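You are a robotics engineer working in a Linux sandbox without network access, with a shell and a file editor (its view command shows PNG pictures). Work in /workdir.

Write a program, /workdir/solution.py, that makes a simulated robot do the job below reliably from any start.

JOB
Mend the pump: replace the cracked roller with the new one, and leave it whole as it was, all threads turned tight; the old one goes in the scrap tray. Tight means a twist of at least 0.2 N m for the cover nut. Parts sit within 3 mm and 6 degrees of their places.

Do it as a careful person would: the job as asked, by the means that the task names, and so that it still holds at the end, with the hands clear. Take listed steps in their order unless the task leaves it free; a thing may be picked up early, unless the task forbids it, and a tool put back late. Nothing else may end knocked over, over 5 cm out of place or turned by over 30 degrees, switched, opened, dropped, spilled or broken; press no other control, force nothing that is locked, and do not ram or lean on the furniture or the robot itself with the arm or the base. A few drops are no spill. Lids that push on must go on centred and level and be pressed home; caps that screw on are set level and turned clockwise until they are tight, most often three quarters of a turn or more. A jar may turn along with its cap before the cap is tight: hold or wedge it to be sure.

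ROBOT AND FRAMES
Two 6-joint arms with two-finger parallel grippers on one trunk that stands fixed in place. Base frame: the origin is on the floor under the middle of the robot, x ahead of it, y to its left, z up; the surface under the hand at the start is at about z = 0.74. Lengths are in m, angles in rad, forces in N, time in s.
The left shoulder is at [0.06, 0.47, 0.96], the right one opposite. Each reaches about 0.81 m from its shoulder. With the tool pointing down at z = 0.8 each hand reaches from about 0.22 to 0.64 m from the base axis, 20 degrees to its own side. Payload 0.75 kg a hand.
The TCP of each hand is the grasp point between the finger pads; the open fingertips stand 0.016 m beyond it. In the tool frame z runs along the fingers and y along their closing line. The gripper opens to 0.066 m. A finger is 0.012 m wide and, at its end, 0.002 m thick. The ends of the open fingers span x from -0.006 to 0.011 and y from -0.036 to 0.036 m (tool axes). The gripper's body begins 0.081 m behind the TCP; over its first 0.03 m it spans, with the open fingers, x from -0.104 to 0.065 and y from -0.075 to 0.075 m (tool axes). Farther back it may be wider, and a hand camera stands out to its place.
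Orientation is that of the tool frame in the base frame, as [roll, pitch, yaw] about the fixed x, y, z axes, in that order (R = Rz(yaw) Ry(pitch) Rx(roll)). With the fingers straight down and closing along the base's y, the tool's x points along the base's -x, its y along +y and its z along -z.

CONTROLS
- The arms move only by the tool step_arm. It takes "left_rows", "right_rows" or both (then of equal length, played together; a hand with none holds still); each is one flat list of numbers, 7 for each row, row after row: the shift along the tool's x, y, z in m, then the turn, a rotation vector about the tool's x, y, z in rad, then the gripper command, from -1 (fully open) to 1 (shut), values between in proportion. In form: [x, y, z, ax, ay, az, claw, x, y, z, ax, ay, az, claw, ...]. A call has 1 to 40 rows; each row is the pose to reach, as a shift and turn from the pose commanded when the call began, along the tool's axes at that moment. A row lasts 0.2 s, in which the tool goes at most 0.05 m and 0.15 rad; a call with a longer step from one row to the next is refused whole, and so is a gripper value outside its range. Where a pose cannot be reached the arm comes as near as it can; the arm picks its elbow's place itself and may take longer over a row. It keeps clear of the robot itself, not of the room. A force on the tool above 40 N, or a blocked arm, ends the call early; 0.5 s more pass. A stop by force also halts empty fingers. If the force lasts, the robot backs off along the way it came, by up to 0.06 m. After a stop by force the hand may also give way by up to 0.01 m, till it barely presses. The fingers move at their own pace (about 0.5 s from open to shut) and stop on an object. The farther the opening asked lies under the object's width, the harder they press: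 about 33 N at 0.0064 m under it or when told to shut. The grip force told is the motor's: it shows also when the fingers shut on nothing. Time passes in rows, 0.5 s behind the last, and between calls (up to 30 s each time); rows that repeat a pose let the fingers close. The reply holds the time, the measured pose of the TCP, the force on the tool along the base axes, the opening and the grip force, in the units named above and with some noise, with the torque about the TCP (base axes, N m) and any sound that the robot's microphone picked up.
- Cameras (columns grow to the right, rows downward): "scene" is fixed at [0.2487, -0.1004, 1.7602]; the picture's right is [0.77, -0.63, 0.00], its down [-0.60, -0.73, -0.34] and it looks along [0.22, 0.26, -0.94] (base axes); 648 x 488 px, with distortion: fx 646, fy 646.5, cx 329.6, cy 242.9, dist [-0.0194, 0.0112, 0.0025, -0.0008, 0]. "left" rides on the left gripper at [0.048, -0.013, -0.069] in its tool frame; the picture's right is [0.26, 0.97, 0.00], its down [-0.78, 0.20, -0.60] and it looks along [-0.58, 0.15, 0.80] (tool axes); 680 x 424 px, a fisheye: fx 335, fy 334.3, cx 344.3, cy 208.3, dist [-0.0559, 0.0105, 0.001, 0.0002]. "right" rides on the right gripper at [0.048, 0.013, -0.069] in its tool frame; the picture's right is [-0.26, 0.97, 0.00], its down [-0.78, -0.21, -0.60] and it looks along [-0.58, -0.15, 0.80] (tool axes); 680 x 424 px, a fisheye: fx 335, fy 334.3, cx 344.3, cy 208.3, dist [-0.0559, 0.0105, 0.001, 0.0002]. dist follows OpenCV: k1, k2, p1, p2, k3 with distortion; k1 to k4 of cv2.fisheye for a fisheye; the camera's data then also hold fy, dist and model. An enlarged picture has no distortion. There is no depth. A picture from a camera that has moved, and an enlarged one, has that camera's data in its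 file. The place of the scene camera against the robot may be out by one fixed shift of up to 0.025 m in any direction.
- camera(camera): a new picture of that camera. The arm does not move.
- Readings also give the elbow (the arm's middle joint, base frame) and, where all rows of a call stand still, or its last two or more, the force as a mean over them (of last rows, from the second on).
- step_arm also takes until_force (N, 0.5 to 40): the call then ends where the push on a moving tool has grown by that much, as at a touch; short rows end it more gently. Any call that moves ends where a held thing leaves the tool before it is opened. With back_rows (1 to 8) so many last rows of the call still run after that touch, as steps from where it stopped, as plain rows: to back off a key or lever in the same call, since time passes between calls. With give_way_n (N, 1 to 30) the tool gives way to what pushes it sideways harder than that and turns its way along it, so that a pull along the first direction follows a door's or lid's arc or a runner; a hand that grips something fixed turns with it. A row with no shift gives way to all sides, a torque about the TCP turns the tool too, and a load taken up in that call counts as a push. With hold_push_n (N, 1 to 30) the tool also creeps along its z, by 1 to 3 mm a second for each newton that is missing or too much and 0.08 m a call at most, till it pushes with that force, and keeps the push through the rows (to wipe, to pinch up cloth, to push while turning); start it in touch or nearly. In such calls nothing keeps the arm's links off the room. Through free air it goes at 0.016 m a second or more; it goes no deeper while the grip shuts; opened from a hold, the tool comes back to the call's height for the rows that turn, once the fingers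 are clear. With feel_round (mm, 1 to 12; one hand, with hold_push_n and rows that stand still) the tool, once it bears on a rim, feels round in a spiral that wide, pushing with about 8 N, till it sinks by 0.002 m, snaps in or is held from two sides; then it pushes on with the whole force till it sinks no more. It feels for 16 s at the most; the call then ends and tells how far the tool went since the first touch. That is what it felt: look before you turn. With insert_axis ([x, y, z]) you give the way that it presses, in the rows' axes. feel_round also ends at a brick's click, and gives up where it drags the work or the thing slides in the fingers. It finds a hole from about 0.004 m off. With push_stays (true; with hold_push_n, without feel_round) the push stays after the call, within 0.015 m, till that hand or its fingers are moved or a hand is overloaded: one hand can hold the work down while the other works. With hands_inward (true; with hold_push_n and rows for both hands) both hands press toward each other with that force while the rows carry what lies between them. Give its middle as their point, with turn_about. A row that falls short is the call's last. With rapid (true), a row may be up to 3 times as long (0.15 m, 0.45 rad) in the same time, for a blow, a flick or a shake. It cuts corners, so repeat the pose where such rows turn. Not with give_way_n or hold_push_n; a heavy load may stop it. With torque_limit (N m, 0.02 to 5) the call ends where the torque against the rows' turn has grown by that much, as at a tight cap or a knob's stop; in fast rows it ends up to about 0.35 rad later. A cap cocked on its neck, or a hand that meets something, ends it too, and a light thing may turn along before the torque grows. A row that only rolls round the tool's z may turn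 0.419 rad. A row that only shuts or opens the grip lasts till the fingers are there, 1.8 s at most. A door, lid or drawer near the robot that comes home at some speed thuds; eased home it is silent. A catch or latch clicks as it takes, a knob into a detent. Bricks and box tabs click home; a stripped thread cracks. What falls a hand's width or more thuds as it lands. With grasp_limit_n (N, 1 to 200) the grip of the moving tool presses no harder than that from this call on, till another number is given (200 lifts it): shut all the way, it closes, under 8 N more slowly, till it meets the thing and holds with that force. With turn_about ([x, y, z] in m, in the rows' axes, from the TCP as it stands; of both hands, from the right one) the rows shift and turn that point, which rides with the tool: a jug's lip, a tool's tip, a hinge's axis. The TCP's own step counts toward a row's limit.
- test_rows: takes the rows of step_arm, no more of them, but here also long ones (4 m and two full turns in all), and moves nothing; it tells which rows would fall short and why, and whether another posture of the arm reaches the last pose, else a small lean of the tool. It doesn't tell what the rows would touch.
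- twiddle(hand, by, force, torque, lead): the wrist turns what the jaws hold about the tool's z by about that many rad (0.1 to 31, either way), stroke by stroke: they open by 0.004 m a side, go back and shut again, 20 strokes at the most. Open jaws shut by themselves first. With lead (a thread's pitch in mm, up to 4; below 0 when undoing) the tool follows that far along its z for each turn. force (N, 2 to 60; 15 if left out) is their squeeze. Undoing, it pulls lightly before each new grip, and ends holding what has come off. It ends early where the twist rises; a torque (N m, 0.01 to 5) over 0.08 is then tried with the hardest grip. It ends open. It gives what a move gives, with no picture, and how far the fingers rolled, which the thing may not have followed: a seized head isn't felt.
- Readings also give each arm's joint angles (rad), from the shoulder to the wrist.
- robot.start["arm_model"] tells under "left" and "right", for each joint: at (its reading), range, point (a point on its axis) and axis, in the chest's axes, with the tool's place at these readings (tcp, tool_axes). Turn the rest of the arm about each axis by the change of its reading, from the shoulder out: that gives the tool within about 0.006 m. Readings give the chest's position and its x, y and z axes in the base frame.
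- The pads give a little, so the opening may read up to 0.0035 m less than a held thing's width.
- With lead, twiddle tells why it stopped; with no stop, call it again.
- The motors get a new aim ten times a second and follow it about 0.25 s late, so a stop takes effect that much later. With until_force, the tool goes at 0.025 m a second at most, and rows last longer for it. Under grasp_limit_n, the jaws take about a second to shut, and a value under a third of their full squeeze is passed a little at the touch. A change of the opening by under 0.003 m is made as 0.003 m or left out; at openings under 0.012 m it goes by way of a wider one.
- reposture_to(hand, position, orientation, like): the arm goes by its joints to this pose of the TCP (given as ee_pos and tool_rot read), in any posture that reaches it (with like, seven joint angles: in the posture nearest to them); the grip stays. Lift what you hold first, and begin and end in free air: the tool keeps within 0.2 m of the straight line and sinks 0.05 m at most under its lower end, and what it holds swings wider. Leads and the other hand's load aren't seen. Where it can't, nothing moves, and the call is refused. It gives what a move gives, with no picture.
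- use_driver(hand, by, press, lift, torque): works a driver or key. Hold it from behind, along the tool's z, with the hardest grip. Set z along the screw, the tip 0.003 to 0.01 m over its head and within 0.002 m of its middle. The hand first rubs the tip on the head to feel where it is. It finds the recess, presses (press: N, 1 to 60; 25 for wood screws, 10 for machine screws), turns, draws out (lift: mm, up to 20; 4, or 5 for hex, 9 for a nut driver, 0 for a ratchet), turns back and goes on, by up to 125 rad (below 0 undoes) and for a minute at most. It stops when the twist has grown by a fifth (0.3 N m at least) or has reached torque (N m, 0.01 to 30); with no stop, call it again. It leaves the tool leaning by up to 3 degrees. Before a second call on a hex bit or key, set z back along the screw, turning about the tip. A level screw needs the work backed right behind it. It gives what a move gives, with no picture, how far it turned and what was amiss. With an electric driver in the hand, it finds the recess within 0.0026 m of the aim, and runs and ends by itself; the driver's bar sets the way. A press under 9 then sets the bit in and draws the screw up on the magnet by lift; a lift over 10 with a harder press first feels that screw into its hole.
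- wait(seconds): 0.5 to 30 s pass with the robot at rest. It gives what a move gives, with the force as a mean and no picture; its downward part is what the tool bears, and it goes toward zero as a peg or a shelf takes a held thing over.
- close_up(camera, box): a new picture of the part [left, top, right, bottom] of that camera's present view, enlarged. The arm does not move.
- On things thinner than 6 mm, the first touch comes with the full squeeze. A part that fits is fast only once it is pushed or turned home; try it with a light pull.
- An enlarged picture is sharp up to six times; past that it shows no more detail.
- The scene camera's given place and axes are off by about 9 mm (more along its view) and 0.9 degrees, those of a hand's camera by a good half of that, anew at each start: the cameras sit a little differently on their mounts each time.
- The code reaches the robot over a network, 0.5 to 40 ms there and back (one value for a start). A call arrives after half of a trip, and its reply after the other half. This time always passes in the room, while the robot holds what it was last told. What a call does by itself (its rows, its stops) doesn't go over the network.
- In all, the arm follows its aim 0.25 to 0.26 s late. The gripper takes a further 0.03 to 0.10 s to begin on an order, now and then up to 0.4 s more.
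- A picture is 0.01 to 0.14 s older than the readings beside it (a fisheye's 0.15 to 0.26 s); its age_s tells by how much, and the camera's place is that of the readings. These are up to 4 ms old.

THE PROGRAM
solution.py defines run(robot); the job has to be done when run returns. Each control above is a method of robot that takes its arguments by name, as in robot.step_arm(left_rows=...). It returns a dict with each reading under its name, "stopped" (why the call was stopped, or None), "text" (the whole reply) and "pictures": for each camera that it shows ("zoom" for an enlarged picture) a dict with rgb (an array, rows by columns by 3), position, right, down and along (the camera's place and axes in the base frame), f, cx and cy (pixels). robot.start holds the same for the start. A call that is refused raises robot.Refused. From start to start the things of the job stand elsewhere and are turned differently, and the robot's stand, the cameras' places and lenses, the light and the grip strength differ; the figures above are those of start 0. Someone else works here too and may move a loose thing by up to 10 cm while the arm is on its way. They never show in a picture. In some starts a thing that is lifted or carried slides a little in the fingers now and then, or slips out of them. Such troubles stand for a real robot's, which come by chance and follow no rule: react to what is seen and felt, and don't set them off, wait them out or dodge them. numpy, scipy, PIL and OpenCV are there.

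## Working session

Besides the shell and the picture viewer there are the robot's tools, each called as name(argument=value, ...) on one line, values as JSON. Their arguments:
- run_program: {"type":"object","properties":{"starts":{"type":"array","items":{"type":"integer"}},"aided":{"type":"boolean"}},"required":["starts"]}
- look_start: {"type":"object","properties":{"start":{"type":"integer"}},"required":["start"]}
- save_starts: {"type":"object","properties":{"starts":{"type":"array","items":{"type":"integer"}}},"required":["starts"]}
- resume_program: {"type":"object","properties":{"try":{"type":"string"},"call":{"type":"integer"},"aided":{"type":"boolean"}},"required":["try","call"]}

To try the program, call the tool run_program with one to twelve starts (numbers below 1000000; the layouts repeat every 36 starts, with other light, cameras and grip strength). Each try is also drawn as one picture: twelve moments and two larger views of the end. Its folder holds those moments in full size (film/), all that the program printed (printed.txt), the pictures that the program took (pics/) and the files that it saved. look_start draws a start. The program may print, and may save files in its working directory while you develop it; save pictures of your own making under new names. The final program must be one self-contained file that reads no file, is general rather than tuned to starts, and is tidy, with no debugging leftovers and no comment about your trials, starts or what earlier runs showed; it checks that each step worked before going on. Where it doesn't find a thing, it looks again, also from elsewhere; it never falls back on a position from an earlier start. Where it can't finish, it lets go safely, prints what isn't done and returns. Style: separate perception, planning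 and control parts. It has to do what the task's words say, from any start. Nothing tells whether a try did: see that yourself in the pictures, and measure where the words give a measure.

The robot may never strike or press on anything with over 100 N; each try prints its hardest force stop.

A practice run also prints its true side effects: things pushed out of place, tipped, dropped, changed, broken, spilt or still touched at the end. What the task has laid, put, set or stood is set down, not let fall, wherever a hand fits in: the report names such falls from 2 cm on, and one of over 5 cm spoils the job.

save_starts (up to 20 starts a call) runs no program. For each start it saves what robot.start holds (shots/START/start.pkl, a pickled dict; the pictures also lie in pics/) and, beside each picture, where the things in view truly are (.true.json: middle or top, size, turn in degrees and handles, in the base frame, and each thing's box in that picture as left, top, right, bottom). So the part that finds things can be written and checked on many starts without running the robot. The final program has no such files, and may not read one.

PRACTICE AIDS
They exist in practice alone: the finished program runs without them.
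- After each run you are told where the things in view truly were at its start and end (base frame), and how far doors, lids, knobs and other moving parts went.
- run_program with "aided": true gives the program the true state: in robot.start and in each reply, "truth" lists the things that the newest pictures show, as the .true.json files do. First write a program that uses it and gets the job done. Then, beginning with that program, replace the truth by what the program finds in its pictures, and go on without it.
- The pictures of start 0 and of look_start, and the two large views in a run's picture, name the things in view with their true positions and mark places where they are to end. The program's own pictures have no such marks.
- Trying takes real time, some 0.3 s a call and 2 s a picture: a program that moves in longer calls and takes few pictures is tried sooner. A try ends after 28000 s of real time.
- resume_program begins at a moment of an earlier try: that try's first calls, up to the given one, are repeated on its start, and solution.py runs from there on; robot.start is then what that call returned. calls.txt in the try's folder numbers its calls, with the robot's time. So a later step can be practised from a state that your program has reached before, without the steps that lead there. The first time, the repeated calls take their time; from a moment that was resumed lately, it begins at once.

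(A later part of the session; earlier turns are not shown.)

```bash
cd /workdir; cat src/e_scene.py src/f_plan.py
```

```text
# ============================================================================ perception: what lies where

PUMP, BENCH = "pump", "bench"
LANDMARKS = (NUT, COVER, CAP)
PADS = np.array([0.0, 0.0, 9 * MM])


class Mishap(Exception):
    """A step did not go as planned."""


@dataclass(eq=False)
class Part:
    """A loose thing, with its pose in the frame of its bearer: the pump, the bench, an arm or None (unknown).

    seat is its place in the pump, entry the height at which it meets its pin or stud on the way
    there, and heading the side of it, in its own frame, on which the hand's camera is to be.
    """
    name: str
    kind: Kind
    seat: Pose = None
    entry: float = 0.0
    heading: float = 270 * DEG
    bearer: object = None
    pose: Pose = None

    def fitted(self):
        self.bearer, self.pose = PUMP, self.seat
        return self


def spot(x, y, z):
    return Pose(np.array([x, y, z]) * MM)


def rounds(doubt, view, point):
    """Search ranges for a fit, from wide enough for this doubt down to two pixels."""
    pixels = 3 * math.sqrt(np.linalg.eigvalsh(doubt[:3, :3]).max()) * view.focal[0] / norm(point - view.pose.p)
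    first = float(np.clip(pixels, 8, 22))
    return (first, *np.geomspace(first, 2, 4 + int(first / 6)), 2)


class Scene:
    """What is known of the pump, its parts and the bare board. The see_ methods read the newest picture."""

    def __init__(self, robot, calibration):
        self.robot, self.calibration = robot, calibration
        self.arm = self.view = self.pump = None
        self.floor = np.zeros(GRID.shape[:2], np.float32)
        self.nuts = [Part(f"{name} cover nut", NUT, spot(side * STUD_X, 0, 100), STUD_TOP * MM, math.pi).fitted()
                     for name, side in (("left", -1), ("right", 1))]
        self.cover = Part("cover", COVER, spot(0, 0, 95), STUD_TOP * MM, math.pi).fitted()
        self.cap = Part("shaft cap", CAP, spot(0, 0, 133), SHAFT_TOP * MM).fitted()
        self.plate = Part("roller plate", PLATE, spot(0, 0, 112), SHAFT_TOP * MM).fitted()
        self.spare = Part("new roller", ROLLER, entry=PIN_TOP * MM)
        self.cracked = Part("cracked roller", CRACKED_ROLLER, entry=PIN_TOP * MM)
        self.tray = Part("scrap tray", TRAY)
        self.parts = [*self.nuts, self.cover, self.cap, self.plate, self.spare, self.cracked, self.tray]

    @property
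    def level(self):
        return self.calibration.pump().p[2]

    @property
    def pump_height(self):
        return max([SHAFT_TOP * MM] + [part.pose.p[2] + part.kind.height * MM
                                       for part in self.parts if part.bearer == PUMP])

    def frame(self, bearer):
        return self.pump if bearer == PUMP else Pose() if bearer == BENCH else bearer.pose

    def pose_of(self, part):
        return self.frame(part.bearer) @ part.pose

    def put(self, part, bearer, pose):
        part.bearer, part.pose = bearer, self.frame(bearer).inverse() @ pose

    def held_by(self, arm):
        return next((part for part in self.parts if part.bearer is arm), None)

    def pump_solids(self, but=None):
        """The drive and what sits in it; the shiny parts, which have play, only hide things."""
        return DRIVE.solids + [replace(prism.moved(*part.pose.p / MM), weight=prism.weight * (part.kind in LANDMARKS))
                               for part in self.parts for prism in part.kind.prisms
                               if part.bearer == PUMP and part is not but]

    def loose_bodies(self, bearers, but=None):
        return [Body(part.kind.solids, self.pose_of(part)) for part in self.parts
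                if part.bearer in bearers and part is not but]

    def fingers(self):
        return Body(finger_hulls(self.arm.opening), self.arm.pose)

    def hiders(self, but=None):
        pump = [Body(self.pump_solids(but), self.pump)] if self.pump else []
        return [self.fingers(), *pump, *self.loose_bodies((BENCH, self.arm), but)]

    def see_mount(self, arm):
        """Find how the camera sits on the hand; tells how well the fingertips showed."""
        picture = self.robot.close_up(camera=arm.side, box=[180, 40, 510, 370])["pictures"]["zoom"]
        mount, fit = fit_mount([View(picture, arm.read_pose.inverse() @ camera_pose(picture))], arm.opening)
        return fit.share, mount

    def look(self, arm, aside=None):
        """Take a picture and tell whether the pump shows in it. aside is a part whose place in it is in doubt."""
        picture = self.robot.camera(camera=arm.side)["pictures"][arm.side]
        self.arm, self.view = arm, View(picture, self.calibration.camera(arm.side, arm.q))
        seen = self.see_pump(aside)
        if self.pump:
            votes = Chart(self.view, self.level, self.hiders()).layer("board", 0)
            near = np.linalg.norm(GRID - self.view.pose.p[:2], axis=2) < 1.3 * (self.view.pose.p[2] - self.level)
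            self.floor = np.where(near & (np.abs(votes) > 0.5), votes, self.floor)
        return seen

    def see_pump(self, aside):
        """Fit the pump where it stood; if it is not there, wherever its colours show."""
        calibration = self.calibration
        state, doubt = calibration.state, calibration.doubt
        for shift, turn, pose in self.pump_guesses():
            calibration.doubt_pump(shift, turn, pose)
            if self.fit_pump(aside, 200 if pose else 60):
                return True
            calibration.state, calibration.doubt = state, doubt
        return False

    def pump_guesses(self):
        if self.pump:
            yield 0.7 * MM, 0.5 * DEG, None
            yield 5 * MM, 3 * DEG, None
        yaw = self.pump.yaw if self.pump else -math.pi / 2
        chart = Chart(self.view, self.level, [self.fingers(), *self.loose_bodies((self.arm,))])
        for score, pose in chart.match(DRIVE, count=2):
            if score > 0.25:
                yield 15 * MM, 6 * DEG, Pose(pose.p, rot_z(yaw + wrap(pose.yaw - yaw, math.pi)))

    def fit_pump(self, aside, least):
        arm, view, guess = self.arm, self.view, self.calibration.pump()
        pivot = guess((0, 0, 0.1))
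        slopes, doubt = self.calibration.expectation(arm.side, arm.q, pivot)
        others = [self.fingers(), *self.loose_bodies((BENCH, arm))]
        if aside and aside.bearer == PUMP:
            others.append(Body(aside.kind.solids, guess @ aside.pose))
        fit = fit_body(Body(self.pump_solids(aside), guess), others, [view], doubt, pivot, rounds(doubt, view, pivot))
        if fit.share < 0.68 or fit.count < least or fit.change @ np.linalg.solve(doubt, fit.change) > 35:
            return False
        self.calibration.learn(slopes, doubt, fit)
        seen = view.pose.inverse() @ fit.pose
        view.pose = self.calibration.camera(arm.side, arm.q)
        self.pump = view.pose @ seen
        return True

    def fit_part(self, part, pose, doubt, pivot):
        """The pose at which the part shows near this one, or None."""
        symmetry = part.kind.symmetry
        turns = np.arange(-5, 5) * symmetry / 10 if 0 < symmetry < math.pi and part.bearer == BENCH else [0]
        hiders, reaches = self.hiders(part), rounds(doubt, self.view, pivot)
        fit = max((fit_body(Body(part.kind.solids, pose.spun(turn)), hiders, [self.view], doubt, pivot, reaches)
                   for turn in turns), key=lambda fit: fit.count)
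        return fit.pose if fit.share > 0.6 and fit.count >= 20 else None

    def see_on_bench(self, part):
        """Measure the place of a thing that stands on the board; if it has been moved, search the picture."""
        if part.bearer == BENCH and self.see_standing(part, part.pose):
            return True
        last = part.pose if part.bearer == BENCH else None
        chart = Chart(self.view, self.level, self.hiders(part))
        for score, pose in chart.match(part.kind, self.board() - 1.0, count=5):
            if last and part.kind.symmetry:
                pose = pose.spun(last.yaw + wrap(pose.yaw - last.yaw, part.kind.symmetry) - pose.yaw)
            if score > 0.4 and self.see_standing(part, pose):
                return True
        return False

    def see_standing(self, part, pose):
        top = pose((0, 0, part.kind.height * MM))
        slack = 1.5 * MM + 0.015 * norm(top - self.view.pose.p)
        doubt = spread(np.array([slack, slack, 1.2 * MM]), np.array([0.3, 0.3, 4]) * DEG)
        found = self.fit_part(part, Pose([*pose.p[:2], self.level], rot_z(pose.yaw)), doubt, top)
        if found:
            self.put(part, BENCH, found)
        return bool(found)

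    def see_in_hand(self, part):
        """Measure how a thing sits in the fingers."""
        tool = self.arm.pose
        doubt = spread(np.array([1.5, 0.5, 1.5]) * MM, np.array([0.7, 2, 1.2]) * DEG, tool.R)
        found = self.fit_part(part, self.pose_of(part), doubt, tool(PADS))
        if found:
            self.put(part, self.arm, found)
        return bool(found)

    def see_on_pump(self, part):
        """How far a part lies from its seat, along the pump's axes; None if it does not show there."""
        pose = self.pose_of(part)
        doubt = spread(np.array([0.8, 0.8, 2.5]) * MM, np.array([0.7, 0.7, 2]) * DEG)
        found = self.fit_part(part, pose, doubt, pose((0, 0, part.kind.height * MM)))
        return found and self.pump.inverse()(found.p) - part.seat.p

    def see_rollers(self):
        """Find how the rotor stands and which of its rollers is the worn, brown one."""
        chart = Chart(self.view, self.level, [self.fingers()])
        face = np.column_stack([circle(7.5, 12), np.full(12, 112)])

        def likeness(turn):
            return np.mean([chart.vote(tint, self.pump((face + (*pin, 0)) * MM @ rot_z(turn).T))
                            for tint, pin in zip(("brown", "light", "light"), PINS)])

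        turn = max(np.arange(-180, 180, 3) * DEG, key=likeness)
        if likeness(turn) < 0.4:
            return False
        kinds = (CRACKED_ROLLER, ROLLER, ROLLER)
        rotor = [solid.moved(*pin, 82) for kind, pin in zip(kinds, PINS) for solid in kind.solids]
        fit = fit_body(Body(rotor, self.pump @ Pose().spun(turn)), [self.fingers(), Body(DRIVE.solids, self.pump)],
                       [self.view], spread(0.5 * MM, np.array([0.1, 0.1, 6]) * DEG), self.pump((0, 0, 0.112)),
                       (12, 8, 5, 3, 2, 2))
        if fit.share < 0.6:
            return False
        rotor = Pose().spun((self.pump.inverse() @ fit.pose).yaw)
        self.cracked.seat, *sound = (rotor @ spot(*pin, 82) for pin in PINS)
        self.spare.seat = self.cracked.fitted().seat
        self.parts += [Part("roller", ROLLER, seat).fitted() for seat in sound]
        self.plate.seat = self.plate.seat.spun(wrap(rotor.yaw, PLATE.symmetry))
        return True

    def board(self):
        """The cells of the grid that lie on the board."""
        bare = ndimage.binary_opening(self.floor > 0, iterations=3)
        labels, count = ndimage.label(bare)
        sizes = ndimage.sum(bare, labels, np.arange(count + 1))
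        cells = np.argwhere(sizes[labels] > 0.1 * sizes.max())[:, ::-1].astype(np.int32)
        board = np.zeros(bare.shape, np.uint8)
        if len(cells):
            cv2.fillConvexPoly(board, cv2.convexHull(cells), 1)
        return board > 0


# ============================================================================ planning

SPARE_REACH = 15 * MM
HOVER = 40 * MM
STROKE = 60 * DEG
VIEWPOINTS = {
    "left": [(0.27, 0.17, 180), (0.42, 0.40, 90), (0.27, 0.02, 180), (0.27, 0.36, 180), (0.48, 0.22, 90),
             (0.42, 0.14, -90)],
    "right": [(0.27, -0.02, 180), (0.42, -0.12, -90), (0.27, -0.15, 180)],
}
REST = {"left": Pose((0.30, 0.42, 1.08), upright(math.pi)), "right": Pose((0.30, -0.35, 1.08), upright(math.pi))}
ROTOR = Prism("steel", 29, 82, PIN_TOP)
CLUTTER_HEIGHT = 75 * MM


def clearance(points, bodies):
    """How far each point is from the nearest body, taking these as solid down to the board."""
    least = np.full(len(points), np.inf)
    for body in bodies:
        local = body.pose.inverse()(points) / MM
        for solid in body.solids:
            if isinstance(solid, Prism):
                aside, above = solid.distance(local), local[:, 2] - solid.top
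                gap = np.where((aside > 0) & (above > 0), np.hypot(aside, above), np.maximum(aside, above))
                least = np.minimum(least, gap * MM)
    return least


def at_cells(values, points):
    """The values of a map of the bench under these points."""
    cells = np.clip(np.round((points[:, :2] - GRID[0, 0]) / CELL).astype(int), 0, np.array(values.shape) - 1)
    return values[cells[:, 0], cells[:, 1]]


def grip_pose(part, pose, heading, lean=0.0):
    """The tool's pose for holding a part that stands at pose; the hand leans about its closing line."""
    tool = Pose(pose((0, 0, part.kind.grip_level * MM)), upright(heading))
    return tool.turned(tool.R[:, 1] * lean, tool(PADS))


def wide_enough(part):
    return (part.kind.width + 12) * MM


class Planner:
    """Chooses poses and ways for one arm from what is known of the scene."""

    def __init__(self, arm, scene):
        self.arm, self.scene = arm, scene

    def viewpoints(self):
        return [self.within_reach(Pose((x, y, 1.05), upright(heading * DEG)))
                for x, y, heading in VIEWPOINTS[self.arm.side]]

    def inward(self, point):
        """The heading from a point to the shoulder."""
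        x, y, _ = self.arm.chain.shoulder - point
        return math.atan2(y, x)

    def leaning_out(self, pose, angle):
        return pose.turned(rot_z(self.inward(pose.p)) @ (0, angle, 0), pose.p)

    def within_reach(self, pose):
        """The same place, with the hand leaning as far as it must to get there."""
        poses = (self.leaning_out(pose, lean * DEG) for lean in range(45))
        return next((pose for pose in poses if self.arm.chain.spare_reach(pose) > SPARE_REACH), pose)

    def reaches(self, pose, spare=SPARE_REACH):
        if self.arm.chain.spare_reach(pose) < spare:
            return False
        q = wrap(self.arm.joints_for(pose, self.arm.q + wrap(pose.yaw - self.arm.pose.yaw) * ROLL))
        low, high = self.arm.chain.range.T
        margin = np.array([0.1, 0.08, 0.1, 0.1, 0.1, 0.3])
        return bool(np.all((q > low + margin) & (q < high - margin)))

    def obstacles(self, but=None):
        scene = self.scene
        return [Body([*scene.pump_solids(but), ROTOR], scene.pump), *scene.loose_bodies((BENCH,), but)]

    def hand_room(self, tool, opening, obstacles, board):
        """The least gap between the hand and the things, less what the hand may be off at that point."""
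        local = hand_points(opening)
        points = tool(local)
        height = points[:, 2] - self.scene.level
        over_clutter = ~at_cells(board, points) & (local[:, 2] < -0.06)
        gaps = np.minimum(clearance(points, obstacles), np.where(over_clutter, height - CLUTTER_HEIGHT, 10 * height))
        return float(np.min(gaps - 0.04 * np.linalg.norm(local, axis=1)))

    def route(self, target):
        """Up over everything, across and straight down."""
        start, scene = self.arm.pose, self.scene
        if norm((target.p - start.p)[:2]) < 15 * MM and norm(difference(target, start)[3:]) < 12 * DEG:
            return [target]
        held = scene.held_by(self.arm)
        hang = max(18 * MM, held.pose.p[2] + 0.1 * held.kind.radius * MM) if held else 18 * MM
        level = scene.level + scene.pump_height + 22 * MM + hang
        return [self.within_reach(pose.raised(level - pose.p[2])) for pose in (start, target)
                if pose.p[2] < level] + [target]

    def seat_grip(self, part):
        """The tool's pose for a part in the pump."""
        pose = self.scene.pump @ (part.pose if part.bearer == PUMP else part.seat)
        heading = pose.yaw + part.heading
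        return grip_pose(part, pose, heading + math.pi * (abs(wrap(heading - self.inward(pose.p))) > 125 * DEG))

    def seated(self, part):
        """The pose in which the held part is to sit in the pump, turned so that the hand has its usual heading."""
        seat = self.scene.pump @ part.seat
        turn = wrap(self.seat_grip(part).yaw - (seat @ part.pose.inverse()).yaw)
        symmetry = part.kind.symmetry
        return seat.spun(round(turn / symmetry) * symmetry if symmetry else turn)

    def grasp(self, part, pose, most_lean=24 * DEG, obstacles=None):
        """The best way to take a thing that stands on the board at this pose, or None."""
        obstacles, board = obstacles or self.obstacles(part), self.scene.board()
        symmetry = part.kind.symmetry
        if symmetry:
            first = pose.yaw + part.heading
            turns = wrap(np.arange(0, 2 * math.pi - 0.01, symmetry))
        else:
            first, turns = self.inward(pose.p), np.arange(-150, 151, 6) * DEG
        leans = [lean for lean in np.arange(-24, 25, 4) * DEG if abs(lean) <= most_lean + 1e-6]
        best, least = None, np.inf
        for cost, turn, lean in sorted((0.1 * abs(turn) + 5 * abs(lean), turn, lean) for turn in turns for lean in leans):
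            tool = grip_pose(part, pose, first + turn, lean)
            if cost < least and self.arm.chain.spare_reach(tool) > SPARE_REACH:
                room = self.hand_room(tool, wide_enough(part), obstacles, board)
                cost += 60 * max(0.0, 8 * MM - room)
                if room > 1 * MM and cost < least and self.reaches(tool):
                    best, least = tool, cost
        return best

    def bare_places(self, part, obstacles, gap, radius):
        """Poses on the bare board where a thing has this gap to its neighbours, nearest to the pump first."""
        scene = self.scene
        room = ndimage.distance_transform_edt((scene.floor > 0) & scene.board()) * CELL
        skin = np.vstack([prism.skin()[::4] for prism in part.kind.prisms]) * (MM, MM, 0)
        places = np.column_stack([GRID[::3, ::3].reshape(-1, 2), np.full(room[::3, ::3].size, scene.level)])
        far = np.linalg.norm((places - self.arm.chain.shoulder)[:, :2], axis=1)
        places = places[(far > 0.24) & (far < radius) & (at_cells(room, places) > 20 * MM)
                        & (clearance(places, obstacles) > gap + 10 * MM)]
        heading = part.pose.inverse().yaw if part.bearer is self.arm else part.heading
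        for place in places[np.argsort(np.linalg.norm(places - scene.pump.p, axis=1))]:
            for turn in sorted(np.arange(-135, 136, 22.5) * DEG, key=abs):
                pose = Pose(place, rot_z(self.inward(place) + turn - heading))
                if at_cells(room, pose(skin)).min() > 7 * MM and clearance(pose(skin), obstacles).min() > gap:
                    yield pose
                elif part.kind is not COVER:
                    break

    def parking(self, part, taker=None):
        """Where to set a part down so that this arm can take it again, or the other arm's planner, the taker."""
        scene, board = self.scene, self.scene.board()
        obstacles = self.obstacles(part)
        if scene.cover.bearer == PUMP and part is not scene.cover:
            obstacles.append(Body(COVER.solids, self.parking(scene.cover)))
        grip = part.pose.inverse() if part.bearer is self.arm else grip_pose(part, Pose(), part.heading)
        for gap, room, radius in ((24, 8, 0.53), (16, 5, 0.56), (10, 2, 0.63)):
            for pose in self.bare_places(part, obstacles, gap * MM, radius):
                tool = self.within_reach(pose @ grip) if taker else pose @ grip
                if (self.arm.chain.spare_reach(tool) > SPARE_REACH
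                        and angle_between(tool.axis, (pose @ grip).axis) < 12 * DEG
                        and (not taker or taker.arm.chain.spare_reach(taker.leaning_out(pose @ grip, 15 * DEG)) > 0)
                        and self.hand_room(tool, wide_enough(part), obstacles, board) > room * MM
                        and self.reaches(tool) and self.leaves_way(part, pose, obstacles, taker or self)):
                    return tool @ grip.inverse()
        raise Mishap(f"there is no room to set down the {part.name}")

    def leaves_way(self, part, pose, obstacles, taker):
        """Whether a part set down here can be taken again, and the new roller as well."""
        spare = self.scene.spare
        if not taker.grasp(part, pose, 0 if taker is self else 24 * DEG, obstacles):
            return False
        if spare.bearer != BENCH or part is spare:
            return True
        return clearance(spare.pose.p[None], [Body(part.kind.solids, pose)])[0] > (35 + 0.5 * part.kind.height) * MM

    def scrap_pose(self, part):
        """The tool's pose that has the held thing on the tray's floor, or None if that is out of reach."""
        tray, obstacles, board = self.scene.tray.pose, self.obstacles(self.scene.tray), self.scene.board()
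        grip, options = part.pose.inverse(), []
        for x, y in ((0, 0), (20, 0), (-20, 0), *mirrored((15, 10))):
            place = tray(np.array([x, y, TRAY_FLOOR]) * MM)
            for turn in np.arange(-120, 121, 30) * DEG:
                plumb = Pose(place, rot_z(self.inward(place) + turn - grip.yaw)) @ grip
                tool = self.within_reach(plumb)
                tilt = angle_between((tool @ part.pose).axis, UP)
                foot = (tool @ part.pose).p - UP * part.kind.radius * MM * math.sin(tilt)
                tool = tool.shifted((place - foot) * (0.5, 0.5, 1))
                if tilt < 32 * DEG and self.reaches(tool, SPARE_REACH / 2):
                    room = self.hand_room(tool, wide_enough(part), obstacles, board)
                    options.append((tilt + 0.05 * abs(turn) + 0.003 * math.hypot(x, y) - 40 * min(room, 8 * MM),
                                    room, tool))
        options = [option for option in options if option[1] > 1 * MM]
        return min(options, key=lambda option: option[0])[2] if options else None

    def slide_needed(self):
        """The shift of the pump, mostly along its length, that brings the far nut well within reach; None if it is."""
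        scene, chain = self.scene, self.arm.chain
        grip = self.seat_grip(scene.nuts[1]).raised(8 * MM)
        if chain.spare_reach(grip) > SPARE_REACH:
            return None
        inside = ndimage.distance_transform_edt(scene.board()) * CELL
        rim = scene.pump(DRIVE.solids[0].skin() * (MM, MM, 0))
        options = []
        for turn in np.arange(-45, 46, 15) * DEG:
            shifts = np.outer(np.arange(5, 100) * MM, rot_z(turn) @ -scene.pump.R[:, 0])
            shift = next((s for s in shifts if chain.spare_reach(grip.shifted(s)) > SPARE_REACH + 9 * MM), shifts[-1])
            overhang = np.mean(at_cells(inside, rim + shift) < 3 * MM)
            crowding = max(0.0, 25 * MM - clearance(rim + shift, scene.loose_bodies((BENCH,))).min())
            options.append((norm(shift) + 0.03 * abs(turn) + 0.5 * overhang + 3 * crowding, shift))
        return min(options, key=lambda option: option[0])[1]
```

```bash
cd /workdir; cat src/g_arm.py src/h_hand.py
```

```text
# ============================================================================ control: one arm

FULL_OPENING = 0.066
SHUT = 0.0
ROLL = np.eye(6)[5]


class Arm:
    """Moves one hand to true poses, making up for the sag and the friction of its joints."""
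    FRICTION = np.array([2.0, 10.5, 3.2, 1.0, 0.7, 1.2]) * 1e-3
    CAUTION = np.array([20.0, 20.0, 30.0, 10.0, 15.0, 40.0]) * 1e-3

    def __init__(self, robot, side, calibration):
        self.robot, self.side, self.calibration = robot, side, calibration
        self.chain = calibration.chains[side]
        self.sag, self.ways = np.zeros(6), np.zeros(6)
        self.grip = FULL_OPENING
        self.read(robot.start)
        self.aim = self.q.copy()

    def read(self, reply):
        def value(name):
            return np.array(reply[f"{self.side}_{name}"], float)

        self.reply = reply
        self.read_pose = Pose(value("ee_pos"), Rotation.from_euler("xyz", value("tool_rot")).as_matrix())
        self.q = self.chain.inverse(self.read_pose, value("joint angles")[self.chain.used])
        self.opening, self.squeeze = float(value("gripper_width")), float(value("gripper_force"))
        self.force, self.torque = value("ft_force"), value("ft_torque")

    @property
    def pose(self):
        return self.calibration.tool(self.side, self.q)

    def joints_for(self, pose, near=None):
        """The joint readings at which the tool truly has this pose."""
        near = self.q if near is None else near
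        true = self.chain.inverse(pose, near + self.calibration.joint_errors(self.side, near))
        return true - self.calibration.joint_errors(self.side, true)

    def send(self, aims, grips=None, may_stop=False, **options):
        """Play joint aims as rows and tell whether they ran to the end. After a stop the aim is where the arm rests."""
        origin = self.chain.forward(self.aim)[0].inverse()
        grips = [self.grip] * len(aims) if grips is None else grips
        rows = []
        for aim, grip in zip(aims, grips):
            step = origin @ self.chain.forward(aim)[0]
            rows += [*step.p, *rotvec(step.R), np.clip(1 - 2 * grip / FULL_OPENING, -1, 1)]
        reply = self.robot.step_arm(**{f"{self.side}_rows": [round(float(x), 6) for x in rows]}, **options)
        self.read(reply)
        stopped = reply["stopped"] or ("out of reach" if "out of reach" in reply["text"] else None)
        self.aim, self.grip = (self.q if stopped else aims[-1]).copy(), grips[-1]
        if stopped and not may_stop:
            raise Mishap(stopped)
        return not stopped

    def line(self, target, step):
        """Joint readings along a straight line to the target, eased in and out.

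        The wrist rolls the way that stays inside its range.
        """
        start, q = self.pose, self.q
        tilt = rotvec(swing(start.axis, target.axis))
        tilted = Pose(target.p, rot(tilt) @ start.R)
        roll = wrap(self.joints_for(target)[5]) - self.joints_for(tilted)[5]
        count = max(1, math.ceil(max(norm(target.p - start.p) / step, math.hypot(norm(tilt), roll) / 0.13)))
        weights = np.ones(count) if count < 3 else np.concatenate([[0.5], np.ones(count - 1), [0.5]])
        path = []
        for part in np.cumsum(weights) / weights.sum():
            q = self.joints_for(Pose(start.p + part * (target.p - start.p), rot(part * tilt) @ start.R), q)
            path.append(q + part * roll * ROLL)
        return path

    def against_friction(self, path):
        """Aims that lead each joint by its friction the way that it has to go."""
        turning_point, aims = self.q, []
        for q in path:
            ahead = (q - turning_point) * self.ways > 0
            going = ahead | (np.abs(q - turning_point) > 0.7e-3)
            self.ways = np.where(going, np.sign(q - turning_point), self.ways)
            turning_point = np.where(going, q, turning_point)
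            aims.append(q + self.sag + self.ways * self.FRICTION)
        return aims

    def follow(self, path, rest=1, free=True):
        """Go along a path; in free air, learn the sag from where the joints come to rest."""
        aims = self.against_friction(path)
        lead = difference(self.chain.forward(aims[0])[0], self.chain.forward(self.aim)[0])
        count = math.ceil(max(norm(lead[:3]) / 0.04, norm(lead[3:]) / 0.14, 1))
        aims = [*np.linspace(self.aim, aims[0], count + 1)[1:-1], *aims, *aims[-1:] * rest]
        for first in range(0, len(aims), 40):
            self.send(aims[first:first + 40])
        if free and rest:
            self.sag = np.clip(self.aim - self.q - self.ways * self.FRICTION, -0.05, 0.05)

    def move(self, target, step=0.03, rest=2, free=True):
        self.follow(self.line(target, step), rest, free)

    def settle(self, target, within=0.6 * MM, height=1.5 * MM, tries=6):
        """Go to a pose and correct till the readings agree with it."""
        change = difference(target, self.pose)
        if norm(change[:3]) > 5 * MM or norm(change[3:]) > 2 * DEG:
            self.move(target, 0.012)
        scale = 1 / np.array([within, within, height, 0.8 * DEG, 0.8 * DEG, 0.8 * DEG])
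        for _ in range(tries):
            miss = difference(target, self.pose) * scale
            if max(norm(miss[:2]), abs(miss[2]), norm(miss[3:])) < 1:
                return
            slopes = self.chain.forward(self.q)[1] * scale[:, None]
            change = np.linalg.solve(slopes.T @ slopes + np.diag(self.CAUTION ** -2), slopes.T @ miss)
            self.follow([self.q + 0.85 * change])
        if norm(difference(target, self.pose)[:3]) > 4 * MM:
            raise Mishap("the hand does not get to its place")

    def slack(self):
        """The aim at which no joint pushes either way."""
        self.ways = np.zeros(6)
        return self.q + self.sag

    def set_grip(self, opening, rows=1):
        self.send([self.aim] * rows, [opening] * rows)

    def let_go(self, opening):
        """Take the strain off, then open."""
        self.send([self.slack()] * 4, [self.grip] * 2 + [opening] * 2, may_stop=True)
        if self.opening < opening - 3 * MM:
            self.set_grip(opening, 3)


# ============================================================================ control: the skills of a hand

THREAD = 6 * MM
STROKES_PER_THREAD = 36
TIGHT, TIGHT_ENOUGH = 0.32, 0.24
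NUDGES = np.vstack([np.zeros((2, 2)), circle(1.5 * MM, 4)[[0, 2, 1, 3]]])


class Hand:
    """What one hand can do. Each skill raises Mishap where it does not come off."""

    def __init__(self, arm, scene):
        self.arm, self.scene, self.plan = arm, scene, Planner(arm, scene)

    # ---- going and looking

    def travel(self, target):
        *way, last = self.plan.route(target) if self.scene.pump else [target]
        for pose in way:
            self.arm.move(pose, rest=0)
        self.arm.move(last, 0.02, rest=3)

    def rise(self, height):
        self.arm.move(self.plan.within_reach(self.arm.pose.raised(height)), 0.01)

    def rest(self):
        self.travel(REST[self.arm.side])

    def calibrate(self):
        """Find how the camera sits on the hand, against a background on which the fingertips show."""
        if self.arm.side in self.scene.calibration.mounts:
            return
        self.arm.set_grip(FULL_OPENING)
        fits = []
        for pose in self.plan.viewpoints():
            self.travel(pose)
            fits.append(self.scene.see_mount(self.arm))
            if fits[-1][0] > 0.78:
                break
        self.scene.calibration.mounts[self.arm.side] = max(fits, key=lambda fit: fit[0])[1]

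    def search(self, *things, views=1):
        """Look from one viewpoint after another till these things have been seen, and the pump so many times."""
        missing = list(things)
        for pose in self.plan.viewpoints():
            self.travel(pose)
            views -= self.scene.look(self.arm)
            missing = [thing for thing in missing if not (self.scene.pump and self.scene.see_on_bench(thing))]
            if not missing and views <= 0:
                return
        raise Mishap(f"the {missing[0].name if missing else 'pump'} is not to be found")

    def look_at_pump(self, aside=None):
        if not self.scene.look(self.arm, aside):
            raise Mishap("the pump does not show")
        held = self.scene.held_by(self.arm)
        if held:
            self.check_grip(held)
            self.scene.see_in_hand(held)

    def look_at(self, thing):
        self.scene.look(self.arm)
        if not self.scene.see_on_bench(thing):
            thing.bearer = None
            raise Mishap(f"the {thing.name} is no longer where it was")

    def close_in(self, goal, look):
        """Go to a pose that depends on what is seen, till a look from there agrees with it."""
        for _ in range(4):
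            target = goal()
            self.travel(self.plan.within_reach(target))
            look()
            if norm((goal().p - target.p)[:2]) < 7 * MM:
                return
        raise Mishap("the goal keeps moving")

    def over_seat(self, part):
        self.arm.set_grip(wide_enough(part))
        self.close_in(lambda: self.plan.seat_grip(part).raised(HOVER), lambda: self.look_at_pump(part))

    # ---- taking and putting

    def check_grip(self, part):
        if abs(self.arm.opening - part.kind.width * MM) > 3 * MM:
            raise Mishap(f"the {part.name} is not in the fingers as it should be")

    def grip(self, part, goal, look):
        """Come down round a part, make sure that it is still there, and shut the fingers on it."""
        target = goal()
        self.arm.settle(target.raised(20 * MM), within=1.2 * MM, height=3 * MM)
        self.arm.settle(target)
        look()
        if norm(goal().p - target.p) > 4 * MM:
            raise Mishap(f"the {part.name} has moved")
        self.arm.settle(goal())
        self.arm.set_grip(SHUT, 3)
        self.check_grip(part)

    def hold(self, part):
        pose = self.scene.pose_of(part)
        self.scene.put(part, self.arm, pose)
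        part.pose = part.pose.shifted(part.pose.p * (0, -1, 0))

    def foot_level(self, part):
        return self.scene.pump.inverse()(self.scene.pose_of(part).p)[2]

    def take_from_pump(self, part):
        self.over_seat(part)
        self.grip(part, lambda: self.plan.seat_grip(part), lambda: self.look_at_pump(part))
        self.hold(part)
        self.draw_off(part)

    def draw_off(self, part):
        """Lift a part straight off its pin or stud."""
        start = self.arm.pose
        for _ in range(12):
            if self.foot_level(part) > part.entry + 4 * MM:
                return self.check_grip(part)
            risen = self.arm.pose.p[2] - start.p[2]
            self.arm.move(start.raised(risen + (5 if risen < 4 * MM else 10) * MM), 0.003, rest=1)
        raise Mishap(f"the {part.name} does not come off")

    def take_from_bench(self, part):
        """Pick a part up; tells whether the hand could stand upright for it."""
        def goal():
            nonlocal chosen, standing
            if not chosen or norm(part.pose.p - standing.p) > 6 * MM:
                chosen, standing = self.plan.grasp(part, part.pose), part.pose
            if not chosen:
                raise Mishap(f"there is no way to get at the {part.name}")
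            return chosen.shifted(part.pose.p - standing.p).spun(
                wrap(part.pose.yaw - standing.yaw, part.kind.symmetry) if part.kind.symmetry else 0)

        if part.bearer != BENCH:
            self.search(part)
        chosen = standing = None
        self.arm.set_grip(wide_enough(part))
        self.close_in(lambda: goal().raised(HOVER), lambda: self.look_at(part))
        self.grip(part, goal, lambda: self.look_at(part))
        self.hold(part)
        self.rise(25 * MM)
        self.check_grip(part)
        return angle_between(chosen.axis, -UP) < 3 * DEG

    def set_down(self, part, tool):
        """Lower the held part till the ground takes it, at about this pose of the tool, and let go."""
        self.travel(self.plan.within_reach(tool.raised(22 * MM)))
        self.check_grip(part)
        self.arm.settle(tool.raised(8 * MM), within=2 * MM, height=2 * MM)
        for depth in np.arange(1, 14, 3) * MM:
            self.arm.move(tool.raised(-depth), 0.003, rest=1, free=False)
            if self.arm.pose.p[2] - tool.p[2] + depth > 3 * MM:
                break
        self.check_grip(part)
        pose = self.scene.pose_of(part)
        self.arm.let_go(wide_enough(part))
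        self.scene.put(part, BENCH, Pose(pose.p, swing(pose.axis, UP) @ pose.R))
        self.rise(HOVER)

    def park(self, part, taker=None):
        self.set_down(part, self.plan.parking(part, taker) @ part.pose.inverse())
        self.look_at(part)

    def put_in_pump(self, part, above_seat=0.0, push=6 * MM):
        """Lead the held part over its pin or stud and down to rest; push is how far the aim may lead it."""
        def tool(level, nudge=(0, 0)):
            seated = self.plan.seated(part).shifted((*nudge, level - part.seat.p[2]))
            return seated @ part.pose.inverse()

        rest = part.seat.p[2] + above_seat
        self.close_in(lambda: tool(self.scene.pump_height + 22 * MM), self.look_at_pump)
        for nudge in NUDGES:
            self.close_in(lambda: tool(part.entry + 12 * MM), self.look_at_pump)
            self.arm.settle(tool(part.entry + 4 * MM, nudge), within=0.5 * MM)
            if self.lower(part, lambda level: tool(level, nudge), rest, push):
                break
            self.draw_off(part)
        else:
            raise Mishap(f"the {part.name} does not go on")
        self.check_grip(part)
        self.arm.let_go(wide_enough(part))
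        part.bearer, part.pose = PUMP, part.seat.raised(above_seat)

    def lower(self, part, tool, rest, push):
        """Go down in stages; tells whether the part got to rest rather than stood on something."""
        level = part.entry + 3 * MM
        while True:
            level = min(max(level - 6 * MM, rest - 2.5 * MM), level - 2.5 * MM)
            self.arm.move(tool(level), 0.003, rest=1, free=False)
            foot = self.foot_level(part)
            if foot - level > (push if foot < part.entry - 4 * MM else 5 * MM) or level < rest - push + 4 * MM:
                return abs(foot - rest) < 2.2 * MM

    def offset_from_seat(self, part):
        """How far a part is from its seat, seen from where the hand is or else from a little higher."""
        for _ in range(3):
            self.look_at_pump(part)
            offset = self.scene.see_on_pump(part)
            if offset is not None:
                return offset
            self.rise(15 * MM)
        raise Mishap(f"the {part.name} does not show in its place")

    # ---- turning the nuts

    def nut_height(self, nut):
        nut.pose = nut.seat.raised(float(np.clip(self.offset_from_seat(nut)[2], 0, THREAD)))
        return nut.pose.p[2] - nut.seat.p[2]

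    def begin_stroke(self, nut, way):
        """Open fingers round the nut, turned back by half a stroke; way is 1 to undo and -1 to do up."""
        self.arm.settle(self.plan.seat_grip(nut).spun(-way * STROKE / 2))
        return self.arm.slack()

    def spin(self, nut, way, strokes=4):
        """Turn a nut by some quick strokes of the wrist, with a light grip."""
        start = self.begin_stroke(nut, way)
        aims = [start + way * STROKE * third / 3 * ROLL for third in (0, 1, 2, 3, 3, 3, 2, 1, 0, 0)]
        grips = [(NUT.width - (4 if way > 0 else 2.5)) * MM] * 5 + [(NUT.width + 7) * MM] * 5
        if not self.arm.send(aims * strokes, grips * strokes, may_stop=True):
            self.arm.let_go(grips[-1])

    def unscrew(self, nut):
        """Turn a nut till it has risen by its thread and rises no more."""
        self.over_seat(nut)
        self.arm.settle(self.plan.seat_grip(nut))
        height = self.nut_height(nut)
        for _ in range(14):
            before = height
            self.spin(nut, 1)
            self.spin(nut, 1)
            height = self.nut_height(nut)
            if height > THREAD - 1 * MM and height - before < 0.6 * MM:
                return
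        raise Mishap(f"the {nut.name} does not come loose")

    def run_down(self, nut):
        """Spin a nut down to within about a turn of its seat."""
        for _ in range(12):
            left = int((self.nut_height(nut) - 1 * MM) / THREAD * STROKES_PER_THREAD)
            if left < 3:
                return
            for strokes in (min(left, 4), min(left - 4, 4)):
                if strokes > 0:
                    self.spin(nut, -1, strokes)
        raise Mishap(f"the {nut.name} does not take its thread")

    def tighten(self, nut):
        """Turn a nut stroke by stroke till it meets the cover, then slowly till it is tight."""
        bearing = False
        for _ in range(24):
            start = self.begin_stroke(nut, -1)
            self.arm.send([start] * 3, [SHUT] * 3)
            self.check_grip(nut)
            if bearing:
                twist = self.wring()
                bearing = twist > 0.12
            else:
                twist = 0.0
                aims = [start - STROKE * sixth / 6 * ROLL for sixth in range(1, 7)]
                bearing = not self.arm.send(aims, may_stop=True, torque_limit=0.15)
            self.arm.let_go((NUT.width + 7) * MM)
            if twist >= TIGHT_ENOUGH:
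                nut.fitted()
                return
        raise Mishap(f"the {nut.name} does not get tight")

    def twist_after(self, turn):
        self.arm.send([self.arm.aim - turn * ROLL] * 3)
        return self.arm.torque[2]

    def wring(self):
        """Twist the gripped nut in small steps till it is tight or the twist grows no more; tells the twist (N m)."""
        zero, twists = np.mean([self.twist_after(0) for _ in range(4)]), []
        for _ in range(int(STROKE / (1.5 * DEG))):
            twists.append(self.twist_after(1.5 * DEG) - zero)
            twist = float(np.mean(twists[-3:]))
            if twist > TIGHT or len(twists) > 9 and TIGHT_ENOUGH < twist < np.mean(twists[-9:-6]) + 0.02:
                break
        return twist

    def slide_pump(self, shift):
        """Slide the pump on the board, held by the near nut; tells how far it went."""
        nut = self.scene.nuts[0]
        self.over_seat(nut)
        self.grip(nut, lambda: self.plan.seat_grip(nut), lambda: self.look_at_pump(nut))
        start, pump = self.arm.pose, self.scene.pump
        self.arm.move(start.shifted(shift * (1, 1, 0)), 0.003, free=False)
        self.arm.let_go(wide_enough(nut))
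        self.scene.pump = pump.shifted((self.arm.pose.p - start.p) * (1, 1, 0))
        self.scene.calibration.doubt_pump(4 * MM, 3 * DEG, self.scene.pump)
        self.rise(HOVER)
        self.look_at_pump()
        return self.scene.pump.p - pump.p
```

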